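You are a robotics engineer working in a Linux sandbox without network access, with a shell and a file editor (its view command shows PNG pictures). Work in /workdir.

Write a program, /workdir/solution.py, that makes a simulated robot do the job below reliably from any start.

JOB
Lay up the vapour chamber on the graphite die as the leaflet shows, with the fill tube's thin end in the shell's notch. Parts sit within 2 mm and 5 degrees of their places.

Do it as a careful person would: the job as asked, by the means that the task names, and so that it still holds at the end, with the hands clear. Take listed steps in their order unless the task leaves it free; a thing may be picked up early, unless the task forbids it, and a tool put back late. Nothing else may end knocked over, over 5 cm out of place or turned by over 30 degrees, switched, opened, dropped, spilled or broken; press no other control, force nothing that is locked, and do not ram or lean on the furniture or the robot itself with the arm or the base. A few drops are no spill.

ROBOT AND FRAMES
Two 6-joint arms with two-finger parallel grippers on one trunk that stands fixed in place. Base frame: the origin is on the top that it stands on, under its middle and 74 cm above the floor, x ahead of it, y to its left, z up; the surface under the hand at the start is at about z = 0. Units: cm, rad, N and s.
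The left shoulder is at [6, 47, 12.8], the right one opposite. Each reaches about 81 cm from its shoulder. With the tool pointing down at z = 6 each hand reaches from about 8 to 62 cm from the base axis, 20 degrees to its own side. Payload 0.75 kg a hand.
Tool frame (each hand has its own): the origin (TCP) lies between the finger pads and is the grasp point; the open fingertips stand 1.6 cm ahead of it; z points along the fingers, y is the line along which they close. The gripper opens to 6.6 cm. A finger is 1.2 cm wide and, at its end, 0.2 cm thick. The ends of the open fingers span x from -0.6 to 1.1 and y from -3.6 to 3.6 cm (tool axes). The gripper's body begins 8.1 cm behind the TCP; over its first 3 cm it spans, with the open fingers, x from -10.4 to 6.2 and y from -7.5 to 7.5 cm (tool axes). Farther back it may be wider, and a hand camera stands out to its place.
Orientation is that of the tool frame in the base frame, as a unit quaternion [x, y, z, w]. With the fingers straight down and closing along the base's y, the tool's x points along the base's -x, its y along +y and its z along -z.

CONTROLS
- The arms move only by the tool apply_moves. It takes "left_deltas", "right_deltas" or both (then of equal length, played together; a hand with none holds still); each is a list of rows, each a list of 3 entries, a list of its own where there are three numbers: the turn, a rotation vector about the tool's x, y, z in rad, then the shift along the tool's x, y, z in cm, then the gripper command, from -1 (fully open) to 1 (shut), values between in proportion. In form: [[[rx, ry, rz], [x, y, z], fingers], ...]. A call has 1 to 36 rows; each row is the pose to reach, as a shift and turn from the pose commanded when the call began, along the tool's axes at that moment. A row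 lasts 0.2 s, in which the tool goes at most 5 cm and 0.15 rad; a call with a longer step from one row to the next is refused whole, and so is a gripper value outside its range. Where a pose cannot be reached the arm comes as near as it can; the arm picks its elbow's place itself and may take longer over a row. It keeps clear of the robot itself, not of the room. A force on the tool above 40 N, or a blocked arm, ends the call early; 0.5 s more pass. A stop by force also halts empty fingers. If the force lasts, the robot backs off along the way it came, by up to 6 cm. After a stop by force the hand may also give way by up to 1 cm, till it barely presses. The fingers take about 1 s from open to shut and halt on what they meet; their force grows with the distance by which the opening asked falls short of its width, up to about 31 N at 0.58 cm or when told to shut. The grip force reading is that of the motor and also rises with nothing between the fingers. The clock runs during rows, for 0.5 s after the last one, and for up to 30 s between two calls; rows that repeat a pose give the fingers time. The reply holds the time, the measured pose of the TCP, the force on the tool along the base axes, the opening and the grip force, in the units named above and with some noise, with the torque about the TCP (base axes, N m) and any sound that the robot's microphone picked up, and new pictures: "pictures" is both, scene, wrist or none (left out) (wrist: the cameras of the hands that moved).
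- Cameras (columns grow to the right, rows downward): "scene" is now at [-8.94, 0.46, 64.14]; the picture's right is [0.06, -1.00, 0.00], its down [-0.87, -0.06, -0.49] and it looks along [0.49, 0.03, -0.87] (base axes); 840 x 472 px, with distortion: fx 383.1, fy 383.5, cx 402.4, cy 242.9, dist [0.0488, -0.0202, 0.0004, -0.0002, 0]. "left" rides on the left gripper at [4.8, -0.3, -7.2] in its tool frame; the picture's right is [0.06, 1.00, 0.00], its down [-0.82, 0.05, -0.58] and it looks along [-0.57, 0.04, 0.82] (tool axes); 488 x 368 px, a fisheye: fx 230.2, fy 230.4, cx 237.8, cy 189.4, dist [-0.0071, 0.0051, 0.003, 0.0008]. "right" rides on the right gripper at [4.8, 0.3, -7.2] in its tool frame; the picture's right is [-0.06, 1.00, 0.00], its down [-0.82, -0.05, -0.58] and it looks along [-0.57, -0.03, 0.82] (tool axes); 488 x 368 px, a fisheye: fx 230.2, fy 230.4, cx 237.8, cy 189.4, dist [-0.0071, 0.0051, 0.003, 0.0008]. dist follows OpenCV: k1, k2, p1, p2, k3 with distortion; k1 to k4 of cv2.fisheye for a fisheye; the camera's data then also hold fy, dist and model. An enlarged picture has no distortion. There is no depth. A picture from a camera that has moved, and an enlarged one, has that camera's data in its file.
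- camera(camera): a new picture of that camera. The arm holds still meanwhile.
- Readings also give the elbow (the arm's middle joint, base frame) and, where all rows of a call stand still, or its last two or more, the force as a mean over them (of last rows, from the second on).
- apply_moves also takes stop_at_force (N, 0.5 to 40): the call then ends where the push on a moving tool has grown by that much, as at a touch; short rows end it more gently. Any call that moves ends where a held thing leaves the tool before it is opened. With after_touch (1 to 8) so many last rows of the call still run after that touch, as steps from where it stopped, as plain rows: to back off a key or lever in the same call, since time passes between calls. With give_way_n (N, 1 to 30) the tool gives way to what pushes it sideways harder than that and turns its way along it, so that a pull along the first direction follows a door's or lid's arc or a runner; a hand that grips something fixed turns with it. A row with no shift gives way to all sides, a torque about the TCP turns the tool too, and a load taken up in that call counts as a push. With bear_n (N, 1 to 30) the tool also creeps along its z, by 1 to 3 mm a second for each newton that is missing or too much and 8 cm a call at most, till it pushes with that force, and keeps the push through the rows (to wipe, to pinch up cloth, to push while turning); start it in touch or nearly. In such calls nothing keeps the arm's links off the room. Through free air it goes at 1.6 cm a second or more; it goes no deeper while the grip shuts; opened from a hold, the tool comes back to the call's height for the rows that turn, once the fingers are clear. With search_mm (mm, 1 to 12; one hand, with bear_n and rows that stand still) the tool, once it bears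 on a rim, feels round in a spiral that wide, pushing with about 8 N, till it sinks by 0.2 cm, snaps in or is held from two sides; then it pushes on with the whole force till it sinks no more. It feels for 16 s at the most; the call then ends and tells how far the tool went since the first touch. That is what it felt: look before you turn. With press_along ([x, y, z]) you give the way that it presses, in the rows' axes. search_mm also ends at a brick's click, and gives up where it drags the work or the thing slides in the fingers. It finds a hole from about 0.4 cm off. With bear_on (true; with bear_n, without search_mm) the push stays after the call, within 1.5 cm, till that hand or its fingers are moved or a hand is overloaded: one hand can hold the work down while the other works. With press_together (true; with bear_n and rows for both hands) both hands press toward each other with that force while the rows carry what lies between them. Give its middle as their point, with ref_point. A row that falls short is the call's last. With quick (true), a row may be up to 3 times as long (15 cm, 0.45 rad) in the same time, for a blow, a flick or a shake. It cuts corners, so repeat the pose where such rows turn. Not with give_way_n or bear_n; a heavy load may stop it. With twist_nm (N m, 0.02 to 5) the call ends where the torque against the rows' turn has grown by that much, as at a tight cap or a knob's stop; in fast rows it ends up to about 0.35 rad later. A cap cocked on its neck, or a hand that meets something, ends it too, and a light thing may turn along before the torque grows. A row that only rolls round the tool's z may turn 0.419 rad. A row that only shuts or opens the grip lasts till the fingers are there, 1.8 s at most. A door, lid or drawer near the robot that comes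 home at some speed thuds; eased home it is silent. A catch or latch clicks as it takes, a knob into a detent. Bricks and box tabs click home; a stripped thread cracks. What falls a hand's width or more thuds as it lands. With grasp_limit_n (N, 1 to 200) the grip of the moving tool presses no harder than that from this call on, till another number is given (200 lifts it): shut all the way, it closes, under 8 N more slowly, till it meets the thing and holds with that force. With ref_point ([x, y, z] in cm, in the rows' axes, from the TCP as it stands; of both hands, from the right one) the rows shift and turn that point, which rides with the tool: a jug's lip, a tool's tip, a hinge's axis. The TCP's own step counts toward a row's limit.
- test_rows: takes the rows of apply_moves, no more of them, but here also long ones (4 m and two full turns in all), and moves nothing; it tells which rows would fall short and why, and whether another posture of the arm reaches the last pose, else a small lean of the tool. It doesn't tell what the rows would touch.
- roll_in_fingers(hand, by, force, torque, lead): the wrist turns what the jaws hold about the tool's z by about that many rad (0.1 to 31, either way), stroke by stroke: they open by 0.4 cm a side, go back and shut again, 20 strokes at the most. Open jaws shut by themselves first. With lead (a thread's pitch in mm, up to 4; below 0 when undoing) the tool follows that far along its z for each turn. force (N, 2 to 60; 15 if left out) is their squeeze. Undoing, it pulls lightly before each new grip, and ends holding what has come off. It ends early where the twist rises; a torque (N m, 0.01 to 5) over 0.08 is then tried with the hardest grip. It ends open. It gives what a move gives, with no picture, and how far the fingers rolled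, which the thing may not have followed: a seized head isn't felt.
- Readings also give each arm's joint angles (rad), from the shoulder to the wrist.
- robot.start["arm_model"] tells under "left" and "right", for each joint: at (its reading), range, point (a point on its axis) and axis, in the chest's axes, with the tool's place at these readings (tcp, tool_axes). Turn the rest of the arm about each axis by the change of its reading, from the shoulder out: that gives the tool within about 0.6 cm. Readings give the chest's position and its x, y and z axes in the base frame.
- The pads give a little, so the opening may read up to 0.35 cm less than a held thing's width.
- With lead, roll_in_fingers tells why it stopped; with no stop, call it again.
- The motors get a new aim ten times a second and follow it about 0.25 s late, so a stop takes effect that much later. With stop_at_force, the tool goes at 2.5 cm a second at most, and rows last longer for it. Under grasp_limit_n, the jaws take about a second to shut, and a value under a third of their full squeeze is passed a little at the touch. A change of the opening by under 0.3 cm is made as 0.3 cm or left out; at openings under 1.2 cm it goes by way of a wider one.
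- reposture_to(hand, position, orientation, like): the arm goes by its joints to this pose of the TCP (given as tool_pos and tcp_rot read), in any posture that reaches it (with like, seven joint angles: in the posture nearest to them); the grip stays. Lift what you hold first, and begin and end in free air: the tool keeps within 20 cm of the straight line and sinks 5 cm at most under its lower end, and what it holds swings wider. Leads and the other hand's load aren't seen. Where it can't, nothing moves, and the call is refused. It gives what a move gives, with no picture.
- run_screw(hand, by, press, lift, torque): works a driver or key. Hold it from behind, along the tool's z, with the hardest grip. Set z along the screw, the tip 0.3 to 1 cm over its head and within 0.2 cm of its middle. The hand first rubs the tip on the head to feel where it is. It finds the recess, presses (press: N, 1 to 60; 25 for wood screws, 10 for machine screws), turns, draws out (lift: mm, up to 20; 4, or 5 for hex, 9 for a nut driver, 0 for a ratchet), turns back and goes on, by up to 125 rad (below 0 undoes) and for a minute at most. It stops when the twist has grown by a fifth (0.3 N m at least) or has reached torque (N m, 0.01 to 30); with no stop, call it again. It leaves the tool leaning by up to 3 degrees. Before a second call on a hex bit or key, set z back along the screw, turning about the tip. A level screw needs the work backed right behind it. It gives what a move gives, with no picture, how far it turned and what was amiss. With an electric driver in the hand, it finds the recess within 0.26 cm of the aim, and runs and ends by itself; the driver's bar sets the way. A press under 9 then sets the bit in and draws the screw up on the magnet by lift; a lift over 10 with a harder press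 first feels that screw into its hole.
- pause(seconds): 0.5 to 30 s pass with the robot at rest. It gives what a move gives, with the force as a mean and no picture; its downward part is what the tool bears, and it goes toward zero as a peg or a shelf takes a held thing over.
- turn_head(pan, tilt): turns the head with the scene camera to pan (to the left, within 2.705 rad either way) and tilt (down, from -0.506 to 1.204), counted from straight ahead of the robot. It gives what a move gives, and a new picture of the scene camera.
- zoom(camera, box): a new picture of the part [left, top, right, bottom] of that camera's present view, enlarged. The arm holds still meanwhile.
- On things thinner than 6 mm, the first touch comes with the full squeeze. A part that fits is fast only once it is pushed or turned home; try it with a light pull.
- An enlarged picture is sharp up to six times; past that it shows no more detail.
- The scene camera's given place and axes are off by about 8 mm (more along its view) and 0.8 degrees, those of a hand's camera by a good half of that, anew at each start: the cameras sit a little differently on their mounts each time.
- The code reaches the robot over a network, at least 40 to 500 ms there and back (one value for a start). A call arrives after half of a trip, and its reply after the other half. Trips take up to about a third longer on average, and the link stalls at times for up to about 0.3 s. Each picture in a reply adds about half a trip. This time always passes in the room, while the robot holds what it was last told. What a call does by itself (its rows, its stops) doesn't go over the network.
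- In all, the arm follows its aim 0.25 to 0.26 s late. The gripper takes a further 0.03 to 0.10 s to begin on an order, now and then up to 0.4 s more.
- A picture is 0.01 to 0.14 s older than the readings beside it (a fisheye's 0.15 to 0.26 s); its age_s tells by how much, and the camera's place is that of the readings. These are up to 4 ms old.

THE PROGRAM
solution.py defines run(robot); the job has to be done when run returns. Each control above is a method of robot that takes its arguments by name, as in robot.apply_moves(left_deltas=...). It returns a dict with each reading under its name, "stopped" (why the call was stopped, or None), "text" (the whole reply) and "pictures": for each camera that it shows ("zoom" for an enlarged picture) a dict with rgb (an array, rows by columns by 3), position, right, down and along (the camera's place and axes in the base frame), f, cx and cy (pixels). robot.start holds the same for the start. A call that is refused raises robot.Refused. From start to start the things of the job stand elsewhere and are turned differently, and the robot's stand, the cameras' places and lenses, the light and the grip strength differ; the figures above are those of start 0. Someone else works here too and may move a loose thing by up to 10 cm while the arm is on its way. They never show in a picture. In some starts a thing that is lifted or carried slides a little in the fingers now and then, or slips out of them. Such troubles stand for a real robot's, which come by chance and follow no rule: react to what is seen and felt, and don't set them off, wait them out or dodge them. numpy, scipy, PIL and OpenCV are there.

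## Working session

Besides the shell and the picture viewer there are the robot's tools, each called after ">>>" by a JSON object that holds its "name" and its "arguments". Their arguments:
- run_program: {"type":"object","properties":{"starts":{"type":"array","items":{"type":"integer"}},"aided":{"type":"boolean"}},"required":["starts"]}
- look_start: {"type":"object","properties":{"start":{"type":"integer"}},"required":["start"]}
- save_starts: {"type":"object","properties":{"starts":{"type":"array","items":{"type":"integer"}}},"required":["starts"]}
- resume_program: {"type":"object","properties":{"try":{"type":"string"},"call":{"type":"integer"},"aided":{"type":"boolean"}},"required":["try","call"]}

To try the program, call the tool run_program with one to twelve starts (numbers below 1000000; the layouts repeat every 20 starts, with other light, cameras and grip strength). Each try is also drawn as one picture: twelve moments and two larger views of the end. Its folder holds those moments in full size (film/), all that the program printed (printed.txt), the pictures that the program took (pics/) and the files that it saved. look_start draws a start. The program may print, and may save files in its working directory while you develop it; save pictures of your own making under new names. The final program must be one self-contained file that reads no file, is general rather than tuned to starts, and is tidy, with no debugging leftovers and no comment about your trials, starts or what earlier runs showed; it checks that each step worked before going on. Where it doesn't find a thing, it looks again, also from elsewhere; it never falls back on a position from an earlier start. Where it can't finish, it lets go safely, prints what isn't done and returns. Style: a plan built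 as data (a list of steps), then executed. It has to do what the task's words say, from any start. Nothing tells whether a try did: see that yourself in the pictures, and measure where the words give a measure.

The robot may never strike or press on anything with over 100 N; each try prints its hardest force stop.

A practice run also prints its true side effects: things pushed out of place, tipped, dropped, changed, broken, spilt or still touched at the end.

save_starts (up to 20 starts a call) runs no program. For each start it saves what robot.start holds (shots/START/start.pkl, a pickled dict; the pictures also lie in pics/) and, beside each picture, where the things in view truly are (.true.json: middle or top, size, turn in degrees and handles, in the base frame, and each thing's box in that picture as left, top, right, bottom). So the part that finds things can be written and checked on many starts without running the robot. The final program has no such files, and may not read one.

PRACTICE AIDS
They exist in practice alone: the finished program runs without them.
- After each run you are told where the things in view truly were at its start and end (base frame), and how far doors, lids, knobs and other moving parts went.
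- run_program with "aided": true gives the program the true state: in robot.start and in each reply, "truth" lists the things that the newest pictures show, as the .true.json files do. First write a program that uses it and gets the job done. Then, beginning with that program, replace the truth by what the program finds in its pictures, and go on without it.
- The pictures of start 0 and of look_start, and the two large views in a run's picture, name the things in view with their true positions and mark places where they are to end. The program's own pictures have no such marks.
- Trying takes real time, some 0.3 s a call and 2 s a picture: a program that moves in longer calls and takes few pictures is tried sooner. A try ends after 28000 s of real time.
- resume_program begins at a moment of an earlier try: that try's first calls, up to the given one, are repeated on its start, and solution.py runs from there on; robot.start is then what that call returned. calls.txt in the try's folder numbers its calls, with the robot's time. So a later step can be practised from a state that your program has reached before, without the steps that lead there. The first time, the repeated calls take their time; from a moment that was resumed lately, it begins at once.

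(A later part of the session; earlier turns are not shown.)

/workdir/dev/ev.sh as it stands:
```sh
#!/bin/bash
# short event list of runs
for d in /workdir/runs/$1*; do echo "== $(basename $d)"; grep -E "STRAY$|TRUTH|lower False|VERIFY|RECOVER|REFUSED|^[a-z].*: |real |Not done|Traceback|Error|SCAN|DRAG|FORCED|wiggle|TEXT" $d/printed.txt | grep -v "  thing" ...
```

```bash
cd /workdir/dev; X="RECOVER|TRUTH|wiggle" W=170 ./ev.sh 019; grep -E "room" ../runs/019*/printed.txt | cut -c1-30 | tr '\n' ' '
```

```text
== 019_start8
[14 373] PICK ring left cost 6.23 tips [ 0.    0.   -0.12] [ 0.  0. -1.] at [28.4  -4.01  1.77] tilt 2 STRAY
[17 426] PICK ring left cost 5.52 tips [ 0.    0.   -0.12] [ 0.  0. -1.] at [28.28 -3.89  1.78] tilt 1 STRAY
[20 435] DRAG ring [28.35 -4.    1.85]
[20 435] DRAG plan [27.89 -3.81  2.23] z [ 0.3   0.   -0.96] y [ 0.  1. -0.] shift [-2.12 -2.12  0.  ] room 0.3197103108354029
[20 435] PICK ring left cost 5.52 tips [-0.48  0.    0.4 ] [ 0.23  0.11 -0.97] at [28.35 -4.    1.85] tilt 3 STRAY
ring on post 1: the ring had to be drawn into the open first
[48 483] PICK ring left cost 5.60 tips [ 0.    0.   -0.12] [ 0.  0. -1.] at [28.24 -4.09  1.75] tilt 1 STRAY
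[53 518] PICK ring right cost 5.63 tips [ 0.    0.   -0.12] [ 0.  0. -1.] at [28.18 -4.02  1.85] tilt 4 STRAY
ring on post 1: the right hand does not come to rest where it should
[71 547] PICK ring left cost 5.62 tips [ 0.    0.   -0.12] [ 0.  0. -1.] at [28.16 -4.08  1.89] tilt 1 STRAY
[74 558] PICK ring left cost 5.09 tips [ 0.    0.   -0.12] [ 0.  0. -1.] at [28.23 -3.97  1.86] tilt 0 STRAY
[77 571] DRAG ring [28.18 -4.07  1.85]
[77 571] DRAG plan [27.99 -4.51  2.25] z [ 0.3  -0.   -0.96] y [ 0. -1. -0.] shift [-2.12 -2.12  0.  ] room 0.3838325001956604
[77 571] PICK ring left cost 5.09 tips [-0.   -0.48  0.4 ] [ 0.26  0.1  -0.96] at [28.18 -4.07  1.85] tilt 1 STRAY
ring on post 1: the ring had to be drawn into the open first
[104 616] SCAN ring 27.993687948264068 -4.266151181580051
[112 638] PICK ring left cost 4.56 tips [ 0.    0.   -0.12] [ 0.  0. -1.] at [27.92 -4.26  1.75] tilt 1 STRAY
[115 645] PICK ring left cost 4.09 tips [ 0.    0.   -0.12] [ 0.  0. -1.] at [27.99 -4.26  1.95] tilt 2 STRAY
ring on post 1: the left hand does not come to rest where it should
[134 677] PICK ring left cost 4.54 tips [ 0.    0.   -0.07] [ 0.2   0.   -0.98] at [27.91 -4.25  1.92] tilt 1 STRAY
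[137 689] PICK ring left cost 3.70 tips [ 0.    0.   -0.07] [ 0.2   0.   -0.98] at [27.88 -4.22  1.92] tilt 9 STRAY
[140 697] DRAG ring [28.04 -4.22  1.91]
[140 697] DRAG plan [27.55 -4.22  2.29] z [-0. -0. -1.] y [-0. -1. -0.] shift [-2.12 -2.12  0.  ] room 0.29590835737291865
[140 697] PICK ring left cost 3.70 tips [-0.48  0.    0.4 ] [-0.04  0.02 -1.  ] at [28.04 -4.22  1.91] tilt 2 STRAY
ring on post 1: the ring had to be drawn into the open first
[167 738] PICK ring left cost 3.09 tips [ 0.    0.   -0.12] [ 0.  0. -1.] at [27.35 -4.92  1.74] tilt 1 STRAY
[172 762] PICK ring right cost 3.95 tips [ 0.    0.   -0.12] [ 0.  0. -1.] at [27.33 -4.75  1.85] tilt 1 STRAY
ring on post 1: the right hand does not come to rest where it should
[193 792] PICK ring right cost 3.39 tips [ 0.    0.   -0.07] [ 0.2   0.   -0.98] at [27.22 -4.9   1.97] tilt 1 STRAY
[196 804] PICK ring right cost 2.52 tips [ 0.    0.   -0.12] [ 0.  0. -1.] at [27.28 -4.9   1.87] tilt 4 STRAY
ring on post 1: the fingers missed the ring
[225 850] SCAN ring 27.22218744277838 -4.900789047533337
[231 857] PICK ring right cost 3.26 tips [ 0.    0.   -0.12] [ 0.  0. -1.] at [27.29 -4.89  1.75] tilt 1 STRAY
[234 870] PICK ring right cost 2.16 tips [ 0.    0.   -0.07] [ 0.2   0.   -0.98] at [27.3  -4.9   1.97] tilt 2 STRAY
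[262 919]   lower False
[275 935] VERIFY ring True | 0.16 [-0.5 -0.3  0. ] mm [-0.  0. -0.] deg | 0.21 [-0.5 -0.3  0.7] mm [-0.5  0.1 -0. ] deg
[278 944] real 665 s
[20 435] DRAG plan [27.89 -3.8 [56 524]    room -0.20 [77 571] DRAG plan [27.99 -4.5 [118 653]    room -0.05 [140 697] DRAG plan [27.55 -4. [175 766]    room 0.03 [199 813]    room 0.03 [237 875]    room 0.23 
```

>>> {"name": "resume_program", "arguments": {"try": "017_start4", "call": 763, "aided": true}}

```text
start 4: the program ran to its end; ended at 1373 s after 165 calls; force stops 1, the hardest at 57 N; side effects: none; picture: runs/020_start4/film.png
truly, at the start (base frame, cm): milled shell middle [26.8, 23.2, 2.3], turned -84.0 degrees; holed wick middle [35.2, 24.1, 1.9], turned -84.0 degrees; sintered ring middle [19.3, -5.6, 2.0], turned -70.0 degrees; sintered ring middle [20.8, -9.8, 2.0], turned -70.0 degrees; sintered ring middle [22.3, -14.0, 2.0], turned -70.0 degrees; fill tube middle [17.6, -13.4, 2.2], turned -70.0 degrees; closing sheet middle [43.7, 24.9, 1.9], turned -84.0 degrees; pressure block middle [36.1, -21.0, 1.5], turned -109.0 degrees; ring weight middle [57.0, -28.4, 1.3], turned -117.0 degrees; ribbed board middle [35.2, 24.1, 0.9], turned -84.0 degrees; pegged board middle [18.4, -10.7, 1.1], turned -70.0 degrees; lay-up leaflet middle [61.2, 3.6, 13.3], turned -88.0 degrees
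truly, at the end (base frame, cm): milled shell middle [40.0, 0.0, 3.9], turned -90.0 degrees; sintered ring middle [40.0, -2.8, 4.0], turned 21.0 degrees; sintered ring middle [39.9, 2.8, 4.0], turned -21.0 degrees; sintered ring middle [40.0, 0.0, 4.0], turned -177.0 degrees; fill tube middle [35.0, -2.6, 3.9], turned -90.0 degrees; closing sheet middle [40.0, 0.0, 4.3], turned 90.0 degrees; pressure block middle [36.1, -21.0, 1.5], turned -109.0 degrees; ring weight middle [57.0, -28.4, 1.3], turned -117.0 degrees; ribbed board middle [35.2, 24.1, 0.9], turned -84.0 degrees; shell carton middle [64.5, 50.0, 5.5], turned -86.0 degrees; pegged board middle [18.4, -10.7, 1.1], turned -71.0 degrees
3  0.3 63.3] mm [0.4 0.5 0.1] deg F [-0.1, -0.5, -8.0]
[139 1341] look l [34.23  2.45  8.76] innov [ 3.4 -4.6 -4.1] mm [0.5 0.6 0.2] deg  die:0.48 shel:0.57 wick:0.45 ring:0.49 ring:0.39 shee:0.50 hold [ 0.06  0.01 -0.06] d [-0.3  0.1  0.4] mm [ 0.4  0.4 -0.2] deg MISS [-62.3  19.6  46.1] mm [1.1 1.1 0.4] deg 2.7s
[141 1346]    stroke [ 0.1  1.5 -1.9] mm [ 0.4 -0.3  0.2] deg
[143 1346] look l [40.39  0.82  7.33] innov [-0.9  1.8 -3.7] mm [-0.  -0.5 -0.5] deg  die:0.38 tube:0.53 shee:0.51 hold [ 0.06  0.   -0.1 ] d [-0.1 -0.1 -0.4] mm [ 0.1 -0.4  0. ] deg MISS [-0.9  3.3 32.2] mm [-0.1 -0.7 -0.4] deg 2.6s
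[144 1349]    stroke [ 0.2  0.1 -0.4] mm [0.1 0.2 0. ] deg
[146 1349] look l [40.44  0.52  7.  ] innov [-0.5  0.3  0.3] mm [ 0.  -0.2  0.1] deg  die:0.45 tube:0.67 shee:0.54 hold [ 0.05 -0.   -0.09] d [-0.  -0.1  0.1] mm [ 0.4 -0.1 -0. ] deg MISS [-0.4  0.3 28.8] mm [0.  0.5 0. ] deg 2.5s
[147 1352]    shift -0.90 [ 0.   0.1 -7.7] mm [-0.   0.   0.1] deg F [1.9, -2.3, 2.7]
[149 1352] look l [40.45  0.53  6.25] innov [0.1 0.  0.3] mm [-0.2 -0.1 -0. ] deg  die:0.44 shee:0.56 hold [ 0.05 -0.   -0.09] d [ 0. -0.  0.] mm [ 0.  -0.1 -0. ] deg MISS [-0.3  0.4 21.3] mm [-0.3  0.4  0.1] deg 2.7s
[150 1354]    shift -1.30 [  0.3   0.1 -11.5] mm [-0.  -0.1  0.2] deg F [1.4, -1.4, 2.0]
[152 1354] look l [40.48  0.53  5.1 ] innov [-0. -0. -0.] mm [-0.3 -0.   0. ] deg  die:0.52 bloc:0.48 shee:0.55 hold [ 0.05 -0.   -0.09] d [-0.  0. -0.] mm [ 0.2  0.  -0. ] deg MISS [-0.   0.5  9.8] mm [-0.6  0.5  0.3] deg 2.5s
[153 1357]    shift -0.65 [ 0.5 -0.5 -3.8] mm [-0.   0.  -0.1] deg F [0.4, -2.2, 2.9]
[155 1357] look l [40.5   0.49  4.65] innov [-0.3  0.1 -0.7] mm [-0.   0.1 -0. ] deg  die:0.58 bloc:0.45 shel:0.53 shee:0.54 hold [ 0.05 -0.   -0.09] d [ 0. -0.  0.] mm [-0. -0.  0.] deg MISS [0.2 0.1 5.3] mm [-0.7  0.6  0.3] deg 2.8s
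[155 1357]   lower True
[155 1357] LET GO [40.49  0.57  4.72]
[157 1361]    grip 6.3 -> 6.29 0.0 [-1.2  0.7  2.9] mm [-0.1  0.1 -0. ] deg
[158 1362]    shift 2.91 [-0.5  0.  27.1] mm [ 0.2  0.1 -0.1] deg F [0.2, -1.5, -5.7]
[160 1364]    grip 6.6 -> 6.59 0.0 [ 1.1 -0.4  0.9] mm [-0.2 -0.2  0.1] deg
[162 1364] look l [40.51  0.48  7.37] innov [ 0.7 -0.5 -3.6] mm [0.1 0.1 0. ] deg  die:0.62 shel:0.55 tube:0.29 shee:0.58  2.4s
[162 1364] VERIFY sheet True | 0.79 [-0.3 -0.   0. ] mm [ 0.  -0.   0.1] deg | 0.86 [-0.1 -0.   0.6] mm [0.2 1.1 0.1] deg
[163 1368]    shift 4.63 [ 0.2 -0.4 44.6] mm [0.  0.  0.1] deg F [-8.4, 11.1, -5.5]
[165 1373] real 408 s
```

```bash
cd /workdir/dev; ls; wc -l p*.py; cat build.sh; cat p0_head.py p1_shape.py p2_parts.py
```

```text
a1.py
a2.py
a3.py
bd.py
build.sh
cal.py
cal0.pkl
cal1.pkl
cal2.py
cal3.pkl
cal3.py
cal4.pkl
cal4.py
dbg.py
drop.py
dv.py
e1.py
e2.py
e3.py
e4.py
e5.py
e6.py
ed.py
ev.sh
explib.py
fr.py
g1.py
g2.py
lay.pkl
lay.py
lg.sh
lk.py
mkres.py
old
p0_head.py
p1_shape.py
p2_parts.py
p3_vision.py
p4_detect.py
p5_arm.py
p6_hand.py
p7_bench.py
p8_grasp.py
p9_job.py
pic.py
pshapes.py
q1.py
q2.py
q3.py
res.py
rp.py
show.py
st1.py
st2.py
st3.py
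st4.py
sv.py
t1.py
t2.py
t5.py
t6.py
t7.py
t8.py
ts.py
   90 p0_head.py
  105 p1_shape.py
  179 p2_parts.py
  278 p3_vision.py
  123 p4_detect.py
  107 p5_arm.py
  168 p6_hand.py
  293 p7_bench.py
  108 p8_grasp.py
  333 p9_job.py
    8 pic.py
   54 pshapes.py
 1846 total
#!/bin/bash
cd /workdir/dev; cat p[0-9]_*.py "$@" > ../solution.py
"""Lays up the vapour chamber on the graphite die, in the order of the leaflet.

Every part is located by fitting its edges in the camera pictures. The hand camera measures
where the hand truly is and how the part lies in the fingers; the arm is corrected until the
part stands over its place, and the result is checked before the next step. Units: cm, rad, N.
"""
from contextlib import suppress
from dataclasses import dataclass
from functools import partial
from itertools import product
from operator import itemgetter

import cv2
import numpy as np
from scipy.linalg import block_diag
from scipy.spatial import ConvexHull, KDTree
from scipy.spatial.transform import Rotation

UP = np.array([0.0, 0.0, 1.0])
BY_SCORE = itemgetter(0)


# ---------------------------------------------------------------- geometry

def turn(vector):
    return Rotation.from_rotvec(vector).as_matrix()


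def turn_of(matrix):
    return Rotation.from_matrix(matrix).as_rotvec()


def pose(position=(0, 0, 0), rotation=None):
    result = np.eye(4)
    result[:3, 3] = position
    if rotation is not None:
        result[:3, :3] = rotation
    return result


def flat(x, y, z, yaw):
    return pose((x, y, z), turn(UP * yaw))


def inverse(frame):
    return pose(-frame[:3, :3].T @ frame[:3, 3], frame[:3, :3].T)


def apply(frame, points):
    return np.asarray(points, float) @ frame[:3, :3].T + frame[:3, 3]


def nudge(frame, step):
    """The frame shifted by step[:3] and turned about its origin by step[3:], in outer axes."""
    return pose(frame[:3, 3] + step[:3], turn(step[3:]) @ frame[:3, :3])


def gap(frame, other):
    """The step that nudges other onto frame."""
    return np.r_[frame[:3, 3] - other[:3, 3], turn_of(frame[:3, :3] @ other[:3, :3].T)]


def lifted(frame, height):
    return pose(frame[:3, 3] + UP * height, frame[:3, :3])


def yaw_of(frame):
    return np.arctan2(frame[1, 0], frame[0, 0])


def tilt_of(frame):
    return np.arccos(np.clip(frame[2, 2], -1, 1))


def wrap(angle, period=2 * np.pi):
    return (angle + period / 2) % period - period / 2


def norm(vector, axis=None):
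    return np.linalg.norm(vector, axis=axis)


def unit(vectors):
    return vectors / (np.linalg.norm(vectors, axis=-1, keepdims=True) + 1e-12)


def spread(shift, rise, tilt, yaw):
    """The covariance of a pose's step, from standard deviations."""
    return np.diag(np.square([shift, shift, rise, tilt, tilt, yaw]))


# ---------------------------------------------------------------- shapes

class Shape:
    """A rigid thing: points on its edges, round flanks, and convex solids that hide edges."""

    PITCH = 0.06

    def __init__(self, halo=-0.012):
        self.points, self.tangents = np.zeros((0, 3)), np.zeros((0, 3))
        self.flanks, self.solids = [], []
        self.halo = halo

    def add(self, points, tangents):
        self.points = np.vstack([self.points, points])
        self.tangents = np.vstack([self.tangents, np.broadcast_to(tangents, points.shape)])

    @classmethod
    def along(cls, start, end):
        count = max(2, int(norm(end - start) / cls.PITCH + 0.37))
        return start + np.outer((np.arange(count) + 0.5) / count, end - start)

    def path(self, *corners):
        corners = np.array(corners, float)
        for start, end in zip(corners, corners[1:]):
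            self.add(self.along(start, end), unit(end - start))

    def rectangle(self, xs, ys, z):
        self.path(*[(xs[i], ys[j], z) for i, j in ((0, 0), (1, 0), (1, 1), (0, 1), (0, 0))])

    @staticmethod
    def spokes(axis, count):
        first = unit(np.cross(axis, [1.0, 0.0, 0.0]))
        angles = np.arange(count) * 2 * np.pi / count
        return np.outer(np.cos(angles), first) + np.outer(np.sin(angles), np.cross(axis, first))

    def circle(self, centre, radius, axis=UP):
        spokes = self.spokes(axis, max(16, int(2 * np.pi * radius / self.PITCH)))
        self.add(np.asarray(centre) + radius * spokes, np.cross(axis, spokes))

    def solid(self, corners, bores=()):
        """A convex solid; bores are upright holes (x, y, radius) through it."""
        corners = np.array(corners, float)
        planes = np.unique(ConvexHull(corners).equations.round(6), axis=0)
        self.solids.append((planes, bores, corners))

    def box(self, xs, ys, zs, bores=(), foot=True, edges=True):
        self.solid([(x, y, z) for x in xs for y in ys for z in zs], bores)
        if edges:
            for z in zs[0 if foot else 1:]:
                self.rectangle(xs, ys, z)
            for x in xs:
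                for y in ys:
                    self.path((x, y, zs[0]), (x, y, zs[1]))

    def lathe(self, origin, profile, rims, axis=UP, bores=()):
        """A convex turned solid from (height, radius) pairs; rims tells which show an edge."""
        axis = np.asarray(axis, float)
        rings = [(np.asarray(origin) + axis * height, radius) for height, radius in profile]
        self.solid(np.vstack([c + r * self.spokes(axis, 12) for c, r in rings]), bores)
        self.flanks += list(zip(rings, rings[1:]))
        for index in rims:
            self.circle(*rings[index], axis)

    def edges(self, eye):
        """Edge points and tangents, with the outlines of the round flanks as seen from eye."""
        points, tangents = [self.points], [self.tangents]
        for (start, r0), (end, r1) in self.flanks:
            axis, length = unit(end - start), norm(end - start)
            height = (eye - start) @ axis
            toward = eye - start - axis * height
            cosine = (r0 + (r1 - r0) * height / length) / (norm(toward) + 1e-9)
            if abs(cosine) < 0.9:
                for sine in np.array([-1, 1]) * np.sqrt(1 - cosine ** 2):
                    spoke = cosine * unit(toward) + sine * np.cross(axis, unit(toward))
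                    a, b = start + r0 * spoke, end + r1 * spoke
                    points.append(self.along(a, b))
                    tangents.append(np.broadcast_to(unit(b - a), points[-1].shape))
        return np.vstack(points), np.vstack(tangents)

    def hides(self, points, eye, margin):
        """Which points are hidden from eye by the solids, grown by margin."""
        hidden = np.zeros(len(points), bool)
        rays = eye - points
        for planes, bores, _ in self.solids:
            slope = rays @ planes[:, :3].T
            slope[np.abs(slope) < 1e-9] = 1e-9
            cut = (margin - planes[:, 3] - points @ planes[:, :3].T) / slope
            enter = np.where(slope < 0, cut, 0).max(axis=1).clip(0)
            leave = np.where(slope > 0, cut, 1).min(axis=1).clip(None, 1)
            hit = enter < leave
            for x, y, radius in bores:
                ends = [points[:, :2] + rays[:, :2] * t[:, None] - (x, y) for t in (enter, leave)]
                hit &= np.maximum(norm(ends[0], 1), norm(ends[1], 1)) > radius - margin
            hidden |= hit
        return hidden

    def distances(self, points):
        """How near each point comes to the solids; below zero if it lies inside."""
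        return np.min([(points @ planes[:, :3].T + planes[:, 3]).max(axis=1)
                       for planes, _, _ in self.solids], axis=0)

    def corners(self):
        return np.vstack([corners for _, _, corners in self.solids])


# ---------------------------------------------------------------- the things of the job
# Frames: x along the length, z up from the underside. The die's origin lies on the bench between
# its pins, with the forks toward -y; the tube lies along y, about its axis, thin end toward +y.

PIN_X, POST_X, NOTCH_X = 5.4, 2.8, 2.6
DIE_TOP, BED_TOP, PIN_TOP, FORK_TOP = 1.75, 3.4, 6.84, 4.32
FLOOR, RIM, POST_TOP = 0.2, 0.8, 1.05
WICK_H, RING_H, SHEET_H, BLOCK_H, PEG_TOP, WEIGHT_H = 0.2, 0.4, 0.25, 1.6, 3.0, 2.6
TUBE_R, TUBE_Y, TUBE_Z = 0.4, -5.01, 3.92
RACK_TOP = 1.8
SIDES = (-1, 1)
POSTS = [k * POST_X for k in (-1, 0, 1)]
PIN_HOLES = [(k * PIN_X, 0.3) for k in SIDES]


def die_shape():
    shape = Shape()
    shape.box((-8.48, 8.48), (-9.18, 4.18), (0, DIE_TOP))
    shape.box((-6.2, 6.2), (-1.88, 1.88), (DIE_TOP, BED_TOP))
    for k in SIDES:
        shape.lathe((k * PIN_X, 0, 0), [(BED_TOP, 0.255), (PIN_TOP - 0.25, 0.255), (PIN_TOP, 0.1)],
                    rims=[0, 2])
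        shape.box((k * 8.13, k * 10.5), (-3.48, -1.52), (DIE_TOP, 2.17), foot=False)
        shape.box((k * 8.5, k * 10.5), (-3.48, -1.52), (0, DIE_TOP), edges=False)
        bolt = 0.565 * Shape.spokes(UP, 6) + (k * 9.6, -2.5, 2.61)
        shape.path(*bolt, bolt[0])
        shape.solid([*bolt, *(bolt - 0.44 * UP)])
    saddle = TUBE_Z - TUBE_R
    prong = [(0.44, saddle), (0.44, 4.03), (0.69, FORK_TOP), (1.0, FORK_TOP), (1.0, saddle)]
    for ys in ((-3.9, -3.3), (-7.5, -6.9)):
        shape.box((NOTCH_X - 1, NOTCH_X + 1), ys, (DIE_TOP, saddle), edges=False)
        for k in SIDES:
            shape.solid([(NOTCH_X + k * x, y, z) for y in ys for x, z in prong])
            shape.rectangle((NOTCH_X + k * 0.69, NOTCH_X + k), ys, FORK_TOP)
            for y in ys:
                shape.path((NOTCH_X + k, y, DIE_TOP), (NOTCH_X + k, y, FORK_TOP))
    shape.box((NOTCH_X - 1, NOTCH_X + 1), (-8.59, -8.0), (DIE_TOP, 4.08), foot=False)
    return shape


def shell_shape():
    shape = Shape()
    length, width, cavity = (-6.2, 6.2), (-2.6, 2.6), ((-4.6, 4.6), (-2.2, 2.2))
    shape.box(cavity[0], width, (0, FLOOR), edges=False)
    for k in SIDES:
        shape.box((k * 4.6, k * 6.2), width, (0, RIM), [(k * PIN_X, 0, 0.4)], edges=False)
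        shape.box(cavity[0], (k * 2.2, k * 2.6), (0, RIM), edges=False)
        shape.circle((k * PIN_X, 0, RIM), 0.395)
        shape.circle((k * PIN_X, 0, RIM - 0.1), 0.29)
        x = NOTCH_X + k * 0.325
        for end, y in ((6.2, 2.6), (4.6, 2.2)):
            shape.path((NOTCH_X, -y, FLOOR), (x, -y, FLOOR), (x, -y, RIM), (k * end, -y, RIM),
                       (k * end, y, RIM), (0, y, RIM))
        shape.path((x, -2.2, RIM), (x, -2.6, RIM))
        for y in width:
            shape.path((k * 6.2, y, 0), (k * 6.2, y, RIM))
    shape.rectangle(length, width, 0)
    shape.rectangle(*cavity, FLOOR)
    for x in POSTS:
        shape.lathe((x, 0, 0), [(FLOOR, 0.25), (POST_TOP - 0.18, 0.25), (POST_TOP, 0.13)],
                    rims=[0, 2])
    return shape


def plate_shape(length, width, height, holes, chamfer=0.0):
    shape = Shape()
    shape.box((-length / 2, length / 2), (-width / 2, width / 2), (0, height),
              [(x, 0, radius + chamfer) for x, radius in holes])
    for x, radius in holes:
        shape.circle((x, 0, height), radius + chamfer)
        shape.circle((x, 0, height - chamfer if chamfer else 0), radius)
    return shape


def ribbed_board_shape():
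    shape = plate_shape(14.38, 24.96, 0.72, [])
    for x, y in product((-3.82, 3.82), (-8.52, 0, 8.52)):
        shape.box((x - 0.4, x + 0.4), (y - 1.55, y + 1.55), (0, RACK_TOP), edges=False)
    return shape


def pegged_board_shape():
    shape = plate_shape(14, 9.96, 0.68, [])
    for x in (-4.53, 0, 4.53):
        shape.solid(0.5 * np.vstack([Shape.spokes(UP, 8)] * 2) + (x, -2.62, 0)
                    + np.repeat([0, RACK_TOP], 8)[:, None] * UP)
    for y in (0.15, 4.0):
        shape.box((-3.2, -1.4), (y - 0.28, y + 0.28), (0.68, RACK_TOP), foot=False)
    return shape


def block_shape():
    shape = plate_shape(12.8, 4.6, BLOCK_H, PIN_HOLES, 0.1)
    shape.lathe((0, 0, 0), [(BLOCK_H, 0.4), (PEG_TOP - 0.3, 0.4), (PEG_TOP, 0.2)], rims=[0, 2])
    return shape


def ring_shape(radius, height, bore, chamfer):
    shape = Shape()
    shape.lathe((0, 0, 0), [(0, radius), (height, radius)], [0, 1], bores=[(0, 0, bore + chamfer)])
    shape.circle((0, 0, height), bore + chamfer)
    shape.circle((0, 0, height - chamfer), bore)
    return shape


def tube_shape():
    shape = Shape()
    shape.lathe((0, 0, 0), [(-2.85, TUBE_R), (1.85, TUBE_R), (2.15, 0.243)], [0], axis=(0, 1, 0))
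    shape.lathe((0, 0, 0), [(2.15, 0.243), (2.85, 0.243)], [1], axis=(0, 1, 0))
    return shape


def finger_corner(opening, side, front, outer, up):
    """A point on a finger's edge, in the tool's axes about the middle between the fingertips."""
    x = 0.5 + 0.193 * up if front else -0.5 - 0.368 * up
    y = opening / 2 - 0.008 + (0.167 + 0.463 * up if outer else 0.107 * up)
    return x, side * y, -up


def finger_points(opening, heights):
    return np.array([finger_corner(opening, side, front, outer, up)
                     for side in SIDES for front in (0, 1) for outer in (0, 1) for up in heights])


def jaws_shape(opening):
    shape = Shape(halo=0.06)
    for side in SIDES:
        corner = partial(finger_corner, opening, side)
        shape.solid([corner(f, o, up) for f in (0, 1) for o in (0, 1) for up in (0, 5)])
        shape.path(corner(1, 1, 3), corner(1, 1, 0), corner(1, 0, 0), corner(0, 0, 0),
                   corner(0, 0, 3))
        shape.path(corner(1, 0, 0), corner(1, 0, 3))
        shape.solid([(x, side * (opening / 2 + y), z) for x in (-3.2, 2.6) for y in (0.4, 2.7)
                     for z in (-5, -9.7)])
    return shape


@dataclass
class Kind:
    """How a sort of thing looks, and how it is held."""
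    shape: Shape
    colour: str
    size: tuple                 # its footprint
    top: float                  # the height of its upper face
    period: float = np.pi       # its symmetry about z; 0 if it is round
    rest: float = 0.0           # the height at which it lies ready
    grip: tuple = (0, 0, 0)     # where the fingertips take it
    squeeze: float = 0.0
    mass: float = 0.0
    middle: tuple = (0, 0, 0)   # the middle of its footprint
    mark_x: float = 0.0         # where along its length it shows which way round it lies

    @property
    def width(self):
        return min(self.size)


KINDS = {
    "die": Kind(die_shape(), "dark", (17, 13.4), DIE_TOP, 2 * np.pi, middle=(0, -2.5, 0)),
    "ribbed board": Kind(ribbed_board_shape(), "plain", (14.4, 25), 0.72),
    "pegged board": Kind(pegged_board_shape(), "plain", (14, 10), 0.68, 2 * np.pi),
    "shell": Kind(shell_shape(), "copper", (12.4, 5.2), RIM, 2 * np.pi, RACK_TOP,
                  grip=(0, 0, 0.05), squeeze=25, mass=0.3, mark_x=NOTCH_X),
    "sheet": Kind(plate_shape(12.4, 5.2, SHEET_H, [(x, 0.345) for x in POSTS] + PIN_HOLES),
                  "copper", (12.4, 5.2), SHEET_H, np.pi, RACK_TOP,
                  grip=(0, 0, -0.14), squeeze=15, mass=0.14),
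    "wick": Kind(plate_shape(8.9, 4.0, WICK_H, [(x, 0.335) for x in POSTS]),
                 "copper", (8.9, 4.0), WICK_H, np.pi, RACK_TOP,
                 grip=(0, 0, -0.12), squeeze=10, mass=0.03),
    "block": Kind(block_shape(), "dark", (12.8, 4.6), BLOCK_H,
                  grip=(0, 0, 0.6), squeeze=25, mass=0.17),
    "weight": Kind(ring_shape(2.5, WEIGHT_H, 0.455, 0.15), "metal", (5, 5), WEIGHT_H, 0,
                   grip=(0, 0, 1.2), squeeze=30, mass=0.39),
    "ring": Kind(ring_shape(0.798, RING_H, 0.3, 0.08), "copper", (1.6, 1.6), RING_H, 0, RACK_TOP,
                 grip=(0, 0, -0.12), squeeze=10),
    "tube": Kind(tube_shape(), "copper", (0.8, 5.7), 0, 2 * np.pi, RACK_TOP + TUBE_R,
                 grip=(0, -0.35, -0.45), squeeze=12),
}
```

```bash
cd /workdir/dev; cat p3_vision.py p4_detect.py
```

```text
# ---------------------------------------------------------------- edge fitting

SEEN = 0.3      # the share of a thing's edges that a picture has to bear out


class Body:
    """Something with a pose in the world: a part, a fixture, a finger or a camera."""

    def __init__(self, name, shape=None, frame=None):
        self.name, self.shape, self.frame = name, shape, frame

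    @property
    def position(self):
        return self.frame[:3, 3]


class View:
    """One picture, with the lens that took it and the body of its camera."""

    WAYS = 8

    def __init__(self, picture, camera):
        self.camera, self.rgb = camera, picture["rgb"]
        self.height, self.width = self.rgb.shape[:2]
        self.focal = np.array([picture["f"], picture.get("fy", picture["f"])])
        self.centre = np.array([picture["cx"], picture["cy"]])
        self.fisheye = picture.get("model") == "fisheye"
        self.dist = picture.get("dist")
        self.tone = cv2.GaussianBlur(np.sqrt(self.rgb.astype(np.float32) + 8), (0, 0), 0.7)
        self.levels = {}

    @staticmethod
    def stated_frame(picture):
        axes = np.array([picture["right"], picture["down"], picture["along"]]).T
        return pose(picture["position"], Rotation.from_matrix(axes).as_matrix())

    def lens(self, local):
        """Pixels of points given in the camera's axes."""
        side, depth = local[..., :2], local[..., 2:]
        if self.fisheye:
            radius = norm(side, -1)[..., None] + 1e-9
            angle = np.arctan2(radius, depth)
            plane = side * angle * np.polyval([*self.dist[::-1], 1], angle ** 2) / radius
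        else:
            plane = side / np.maximum(depth, 1e-3)
            if self.dist is not None:
                k1, k2, p1, p2, k3 = self.dist
                square = (plane ** 2).sum(axis=-1, keepdims=True).clip(0, 3)
                skew = 2 * (plane @ [p2, p1])[..., None] * plane + square * [p2, p1]
                plane = plane * np.polyval([k3, k2, k1, 1], square) + skew
        return plane * self.focal + self.centre

    def pixels(self, points):
        return self.lens(apply(inverse(self.camera.frame), points))

    def inside(self, pixels, border=4):
        within = ((pixels > border) & (pixels < (self.width - border, self.height - border)))
        lit = norm((pixels - self.centre) / self.focal, -1) < (1.05 if self.fisheye else 9)
        return within.all(axis=-1) & lit

    def sample(self, pixels, image=None):
        pixels = pixels.astype(np.float32)
        return cv2.remap(self.tone if image is None else image, pixels[..., 0], pixels[..., 1],
                         cv2.INTER_LINEAR, borderMode=cv2.BORDER_REPLICATE)

    def edge_maps(self, blur):
        """For each direction of an edge's normal, how near an edge of that direction is."""
        if 0 not in self.levels:
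            self.levels[0] = directed_edges(self.tone, self.WAYS)
        if blur not in self.levels:
            self.levels[blur] = np.array([
                cv2.GaussianBlur(cv2.dilate(m, disc(blur)), (0, 0), blur / 2) for m in self.levels[0]])
        return self.levels[blur]


def disc(width):
    return cv2.getStructuringElement(cv2.MORPH_ELLIPSE, (int(width) | 1,) * 2)


def directed_edges(tone, ways):
    gx, gy = (cv2.Sobel(tone, cv2.CV_32F, *order, scale=1 / 8) for order in ((1, 0), (0, 1)))
    xx, xy, yy = (cv2.blur(p.mean(axis=2), (3, 3)) for p in (gx * gx, gx * gy, gy * gy))
    power = np.hypot(xx - yy, 2 * xy)
    strength = np.sqrt(power)
    strength = (strength / (strength + 0.25)) ** 2
    doubled = np.arctan2(2 * xy, xx - yy)
    return np.array([strength * np.cos(doubled - 2 * np.pi * k / ways).clip(0) ** 2
                     for k in range(ways)], np.float32)


class Trace:
    """The edges of one body that one view should show."""

    SPACING = 3.0

    def __init__(self, view, body, others):
        self.view, self.body = view, body
        eye = view.camera.position
        points, tangents = body.shape.edges(apply(inverse(body.frame), eye))
        self.points, self.tangents = points, tangents
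        pixels, normals, stretch = self.project()
        count = np.floor(np.cumsum(stretch * Shape.PITCH / self.SPACING))
        keep = np.flatnonzero((np.diff(count, prepend=-1) > 0) & view.inside(pixels))
        for other in [body] + [o for o in others if o is not body]:
            back = inverse(other.frame)
            seen = ~other.shape.hides(apply(back @ body.frame, points[keep]), apply(back, eye),
                                      -0.012 if other is body else other.shape.halo)
            keep = keep[seen]
        self.points, self.tangents = points[keep], tangents[keep]
        self.targets = self.weights = self.misses = None

    def project(self):
        """Pixels, their edge normals, and the pixels per centimetre along the edge."""
        frame = inverse(self.view.camera.frame) @ self.body.frame
        pixels = self.view.lens(apply(frame, self.points))
        ahead = (self.view.lens(apply(frame, self.points + 1e-3 * self.tangents)) - pixels) / 1e-3
        return pixels, unit(ahead)[:, ::-1] * [1, -1], norm(ahead, 1)

    def slopes(self, normals):
        """How each point moves along its normal with a step of the body or of the camera."""
        points = apply(self.body.frame, self.points)
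        pixels = self.view.pixels(points)
        shift = np.stack([((self.view.pixels(points + 1e-4 * e) - pixels) * normals).sum(axis=1)
                          for e in np.eye(3)], axis=1) / 1e-4
        camera = self.view.camera
        return {self.body: np.c_[shift, np.cross(points - self.body.position, shift)],
                camera: -np.c_[shift, np.cross(points - camera.position, shift)]}

    def match(self, reach):
        """Finds the picture's edge nearest to each point, within reach pixels."""
        pixels, normals, _ = self.project()
        offsets = np.arange(-np.ceil(reach) - 2, np.ceil(reach) + 2.1, 0.5)
        lines = pixels[:, None] + offsets[:, None] * normals[:, None]
        sideways = normals[:, None, ::-1] * [1, -1]
        strips = [self.view.sample(lines + k * sideways) for k in (-1.2, 0, 1.2)]
        strip = sum(strips) / 3
        across = np.sqrt(((strip[:, 3:] - strip[:, :-3]) ** 2).mean(axis=2)) / 1.5
        askew = np.sqrt(((strips[2] - strips[0]) ** 2).mean(axis=2))[:, 2:-2] / 2.4
        before, peak, after = across[:, :-2], across[:, 1:-1], across[:, 2:]
        where = (offsets[2:-3] + 0.25
                 + 0.25 * (before - after) / np.minimum(before - 2 * peak + after, -1e-6))
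        clear = (peak >= before) & (peak > after) & (askew[:, :-1] < 0.8 * peak)
        trust = np.where(clear, (peak / (peak + 0.12)) ** 2 * (peak > 0.06), 0)
        best = (trust * np.exp(-(where / reach) ** 2)).argmax(axis=1)
        rows = np.arange(len(best))
        self.misses = np.where(trust[rows, best] > 0, where[rows, best], 99).clip(-99, 99)
        self.weights = trust[rows, best] * (np.abs(self.misses) < reach + 1)
        self.targets = pixels + self.misses[:, None] * normals
        # An edge of the picture belongs to the nearest of the model's parallel edges only.
        near = KDTree(pixels).query(self.targets, k=min(5, len(pixels)))[1]
        apart = self.targets[:, None] - pixels[near]
        rival = np.abs((apart * normals[near]).sum(axis=2))
        abreast = norm(apart, 2) ** 2 - rival ** 2 < self.SPACING ** 2 / 2
        parallel = np.abs((normals[:, None] * normals[near]).sum(axis=2)) > 0.9
        self.weights[(abreast & parallel & (rival < np.abs(self.misses)[:, None] - 0.4)).any(1)] = 0

    def support(self, within=1.2):
        """For each point, how surely it lies on an edge of the picture."""
        return self.weights * np.exp(-(self.misses / within) ** 2 / 2)


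def traces_of(views, bodies, others):
    traces = [Trace(view, body, others) for view in views for body in bodies]
    return [trace for trace in traces if len(trace.points) > 2]


def refine(traces, priors, reaches=(3, 2, 1.5, 1.5)):
    """Moves the bodies in priors, {body: (frame, covariance)}, until the traces lie on edges.

    Returns the covariance of their steps, in the order of priors.
    """
    slots = {body: slice(6 * i, 6 * i + 6) for i, body in enumerate(priors)}
    stiffness = block_diag(*[np.linalg.inv(doubt) for _, doubt in priors.values()])
    for reach in reaches:
        for trace in traces:
            trace.match(reach)
        for _ in range(3):
            matrix = stiffness.copy()
            pull = stiffness @ np.concatenate([gap(frame, body.frame)
                                               for body, (frame, _) in priors.items()])
            for trace in traces:
                pixels, normals, _ = trace.project()
                trace.misses = ((trace.targets - pixels) * normals).sum(axis=1)
                weights = trace.weights / (1 + (trace.misses / (0.35 * reach)) ** 2) ** 2
                slopes = np.zeros((len(pixels), len(pull)))
                for body, block in trace.slopes(normals).items():
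                    if body in slots:
                        slopes[:, slots[body]] = block
                matrix += (slopes.T * weights) @ slopes
                pull += slopes.T @ (weights * trace.misses)
            step = np.linalg.solve(matrix, pull)
            for body, slot in slots.items():
                body.frame = nudge(body.frame, step[slot])
    return np.linalg.inv(matrix)


def search(traces, body, doubt, count=500):
    """Moves body (a thing or a camera) to the best edge match that its covariance allows."""
    if not traces:
        return
    firmness = np.linalg.inv(doubt)
    random = np.random.default_rng(0)
    total = sum(len(trace.points) for trace in traces)
    stride = max(1, total // 250)
    stiffness, jobs = np.zeros((6, 6)), []
    for trace in traces:
        _, normals, _ = trace.project()
        slopes = trace.slopes(normals)[body]
        stiffness += slopes.T @ slopes / total
        ways = np.round(np.arctan2(normals[:, 1], normals[:, 0]) / np.pi * View.WAYS)
        jobs.append((trace.view, apply(trace.body.frame, trace.points[::stride]),
                     ways[::stride].astype(int) % View.WAYS))

    def scores(steps, blur):
        turns, result = turn(steps[:, 3:]), 0
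        for view, points, ways in jobs:
            if view.camera is body:
                moved = (points - body.position - steps[:, None, :3]) @ turns
            else:
                moved = (points - body.position) @ turns.transpose(0, 2, 1) + steps[:, None, :3]
            u, v = view.pixels(moved + body.position).round().astype(int).transpose(2, 0, 1)
            maps = view.edge_maps(blur)
            result += maps[ways, v.clip(0, view.height - 1), u.clip(0, view.width - 1)].sum(axis=1)
        return result * stride / total - 0.003 * ((steps @ firmness) * steps).sum(axis=1)

    scatter = np.sqrt(np.trace(stiffness @ doubt))
    steps = random.normal(size=(3 * count, 6)) @ np.linalg.cholesky(doubt).T
    steps[0] = 0
    for blur in [b for b in (24, 12, 6) if b < scatter] + [3, 1.5]:
        jitter = np.linalg.cholesky(np.linalg.inv(stiffness * (2 / blur) ** 2 + 6 * firmness))
        for _ in range(3):
            best = steps[np.argsort(-scores(steps, blur))[:count // 20]]
            offspring = np.repeat(best, 19, axis=0)
            steps = np.vstack([best, offspring + random.normal(size=offspring.shape) @ jitter.T])
    body.frame = nudge(body.frame, steps[scores(steps, 1.5).argmax()])


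def agreement(traces):
    """The share of the traced edges that the pictures bear out."""
    count = sum(len(trace.points) for trace in traces)
    return sum(trace.support().sum() for trace in traces) / count if count else 0.0


def matched(view, bodies, others):
    traces = traces_of([view], bodies, others)
    for trace in traces:
        trace.match(2)
    return traces


def evidence(view, body, others, credit=0.0):
    """How much better the picture is explained with the body than without; below zero if worse.

    Edges of the picture that other things explain do not count for the body, and hiding their
    absent edges earns it no more than credit.
    """
    others = [other for other in others if other is not body]
    own, size = matched(view, [body], others), len(Trace(view, body, []).points)
    if not own or size < 20:
        return -1.0
    before, after = matched(view, others, others), matched(view, others, others + [body])
    claimed = np.vstack([(-99, -99)] + [trace.targets[trace.support() > SEEN] for trace in after])
    apart = own[0].targets - claimed[KDTree(claimed).query(own[0].targets)[1]]
    fresh = (norm(apart, 1) > 5) | (np.abs((apart * own[0].project()[1]).sum(axis=1)) > 1)
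    merits = [sum((trace.support() - SEEN).sum() for trace in traces) for traces in (after, before)]
    return (own[0].support() - SEEN)[fresh].sum() / size + min(credit, (merits[0] - merits[1]) / size)


def fit(views, body, others, doubt, reaches=(3, 2, 1.5, 1.5)):
    """Fits one thing to the pictures, starting from its present pose; returns the agreement."""
    start = body.frame
    search(traces_of(views, [body], others), body, doubt)
    refine(traces_of(views, [body], others), {body: (start, doubt)}, reaches[:2])
    traces = traces_of(views, [body], others)
    refine(traces, {body: (start, doubt)}, reaches[2:])
    return agreement(traces)


# ---------------------------------------------------------------- finding things

BENCH_AREA = ((-12, 68), (-58, 58))


def colour_maps(rgb, bench):
    """How much each pixel looks like each material, given the colour of the blue bench."""
    light = np.log(rgb.astype(np.float32) + 12) - np.log(bench + 12).astype(np.float32)
    warmth, brightness = light[..., 0] - light[..., 2], light[..., 1]

    def ramp(value, low, high):
        return ((value - low) / (high - low)).clip(0, 1)

    copper, plain = ramp(warmth, 0.65, 0.95), ramp(warmth, 0.12, 0.32)
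    dark = ramp(brightness, -0.25, -0.55) * plain * (1 - copper)
    return {"copper": copper, "plain": plain, "dark": dark, "metal": plain * (1 - copper)}


def grid(area, cell, height=0.0):
    """Level points over an area, ((x, x), (y, y)), in rows along x."""
    return np.stack(np.meshgrid(*[np.arange(*span, cell) for span in area], [height]), -1)[:, :, 0]


def bench_colour(view):
    """The median colour of the bench in front of the robot."""
    pixels = view.pixels(grid(((0, 45), (-35, 35)), 1))
    colours = view.sample(pixels, view.rgb).reshape(-1, 3).astype(float)
    blueness = (colours[:, 2] + 12) / (colours[:, 0] + 12)
    return np.median(colours[blueness >= np.median(blueness)], axis=0)


def outline(kind, count=40):
    """Points round a thing's footprint, their outward normals, and the side each lies on."""
    half, rows = np.array(kind.size) / 2, []
    if not kind.period:
        normals = Shape.spokes(UP, count)[:, :2]
        return half * normals, normals, np.arange(count) * 4 // count
    for axis in (0, 1):
        number = max(2, round(count / 2 * half[1 - axis] / half.sum()))
        for side in SIDES:
            for share in np.linspace(-1, 1, number) * (1 - 1 / number):
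                rows.append((np.roll([side * half[axis], share * half[1 - axis]], axis),
                             np.roll([side, 0], axis), 2 * axis + (side > 0)))
    return [np.array(column) for column in zip(*rows)]


def candidates(view, kind, height, bench, area, cell, most=5):
    """Likely level poses of a thing at this height, best first, from a top view of the area."""
    spots = grid(area, cell, height + kind.top)
    pixels = view.pixels(spots)
    seen = view.inside(pixels, 1).astype(np.float32)
    colour = colour_maps(view.sample(pixels, view.rgb), bench)[kind.colour] * seen
    slack = np.ones((1 + 2 * round(0.015 * max(kind.size) / cell),) * 2)
    edges = [cv2.blur(cv2.dilate(m * seen, slack), (3, 3))
             for m in directed_edges(view.sample(pixels), View.WAYS)]
    rim = int((norm(kind.size) / 2 + 1) / cell) + 2
    colour, *edges = (np.pad(m, rim) for m in [cv2.blur(colour, (3, 3)), *edges])
    points, normals, sides = outline(kind)
    depth = min(0.6, kind.width / 4)

    def shifted(image, offset):
        u, v = np.round(offset / cell).astype(int) + rim
        return image[v:v + seen.shape[0], u:u + seen.shape[1]]

    best, best_yaw = np.zeros(seen.shape, np.float32), np.zeros(seen.shape)
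    turns = int(np.clip(6 * max(kind.size), 45, 90)) if kind.period else 1
    for yaw in np.arange(turns) * np.pi / turns:
        spin = turn(UP * yaw)[:2, :2].T
        sums = np.zeros((4, *seen.shape), np.float32)
        for point, normal, side in zip(points @ spin, normals @ spin, sides):
            way = round(np.arctan2(normal[1], normal[0]) / np.pi * View.WAYS) % View.WAYS
            contrast = shifted(colour, point - depth * normal) - shifted(colour, point + normal / 2)
            sums[side] += shifted(edges[way], point) + 0.5 * contrast
        means = sums / np.bincount(sides).astype(np.float32)[:, None, None]
        score = means.clip(0.1).prod(axis=0) ** 0.25
        best_yaw[score > best] = yaw
        best = np.maximum(best, score)
    found = []
    for _ in range(most):
        v, u = np.unravel_index(best.argmax(), best.shape)
        found.append((float(best[v, u]), flat(*spots[v, u, :2], height, best_yaw[v, u])))
        cv2.circle(best, (int(u), int(v)), int(max(1.5, kind.width / 2) / cell), 0, -1)
    return found


class Ground:
    """The bench from above as first seen, and where foreign things such as the leaflet stand."""

    CELL = 0.4

    def __init__(self, view, colour, things):
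        self.eye, self.corner = view.camera.position, np.array(BENCH_AREA)[:, 0]
        self.pixels = view.pixels(grid(BENCH_AREA, self.CELL))
        self.tone = view.sample(self.pixels)
        plain = colour_maps(view.sample(self.pixels, view.rgb), colour)["plain"]
        foreign = np.uint8(plain > 0.8)
        for corners in (thing.extent() for thing in things):
            behind = self.eye + (corners - self.eye) * self.eye[2] / (self.eye[2] - corners[:, 2:])
            cv2.fillConvexPoly(foreign, cv2.convexHull(self.cells(behind)), 0)
        foreign = cv2.morphologyEx(foreign, cv2.MORPH_OPEN, disc(7 / self.CELL))
        self.foreign = cv2.morphologyEx(foreign, cv2.MORPH_CLOSE, disc(14 / self.CELL))

    def cells(self, points):
        cells = ((np.asarray(points)[:, :2] - self.corner) / self.CELL).round()
        return cells.clip(0, np.array(self.pixels.shape[1::-1]) - 1).astype(np.int32)

    def clutter(self, points):
        """The share of these points that lie over something foreign."""
        u, v = self.cells(points).T
        return self.foreign[v, u].mean()

    def changes(self, view):
        """The areas that look different in this later view."""
        differs = np.uint8(norm(view.sample(self.pixels) - self.tone, -1) > 2.2)
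        differs[cv2.dilate(self.foreign, disc(3)) > 0] = 0
        differs = cv2.dilate(cv2.morphologyEx(differs, cv2.MORPH_OPEN, np.ones((1, 2))), disc(9))
        return [self.corner[:, None] + self.CELL * np.array([[u, u + wide], [v, v + high]])
                for u, v, wide, high, _ in cv2.connectedComponentsWithStats(differs)[2][1:]]

    def raised(self, area, height):
        """The area at this height that hides this area of the bench."""
        return area + (self.eye[:2, None] - area) * height / self.eye[2]
```

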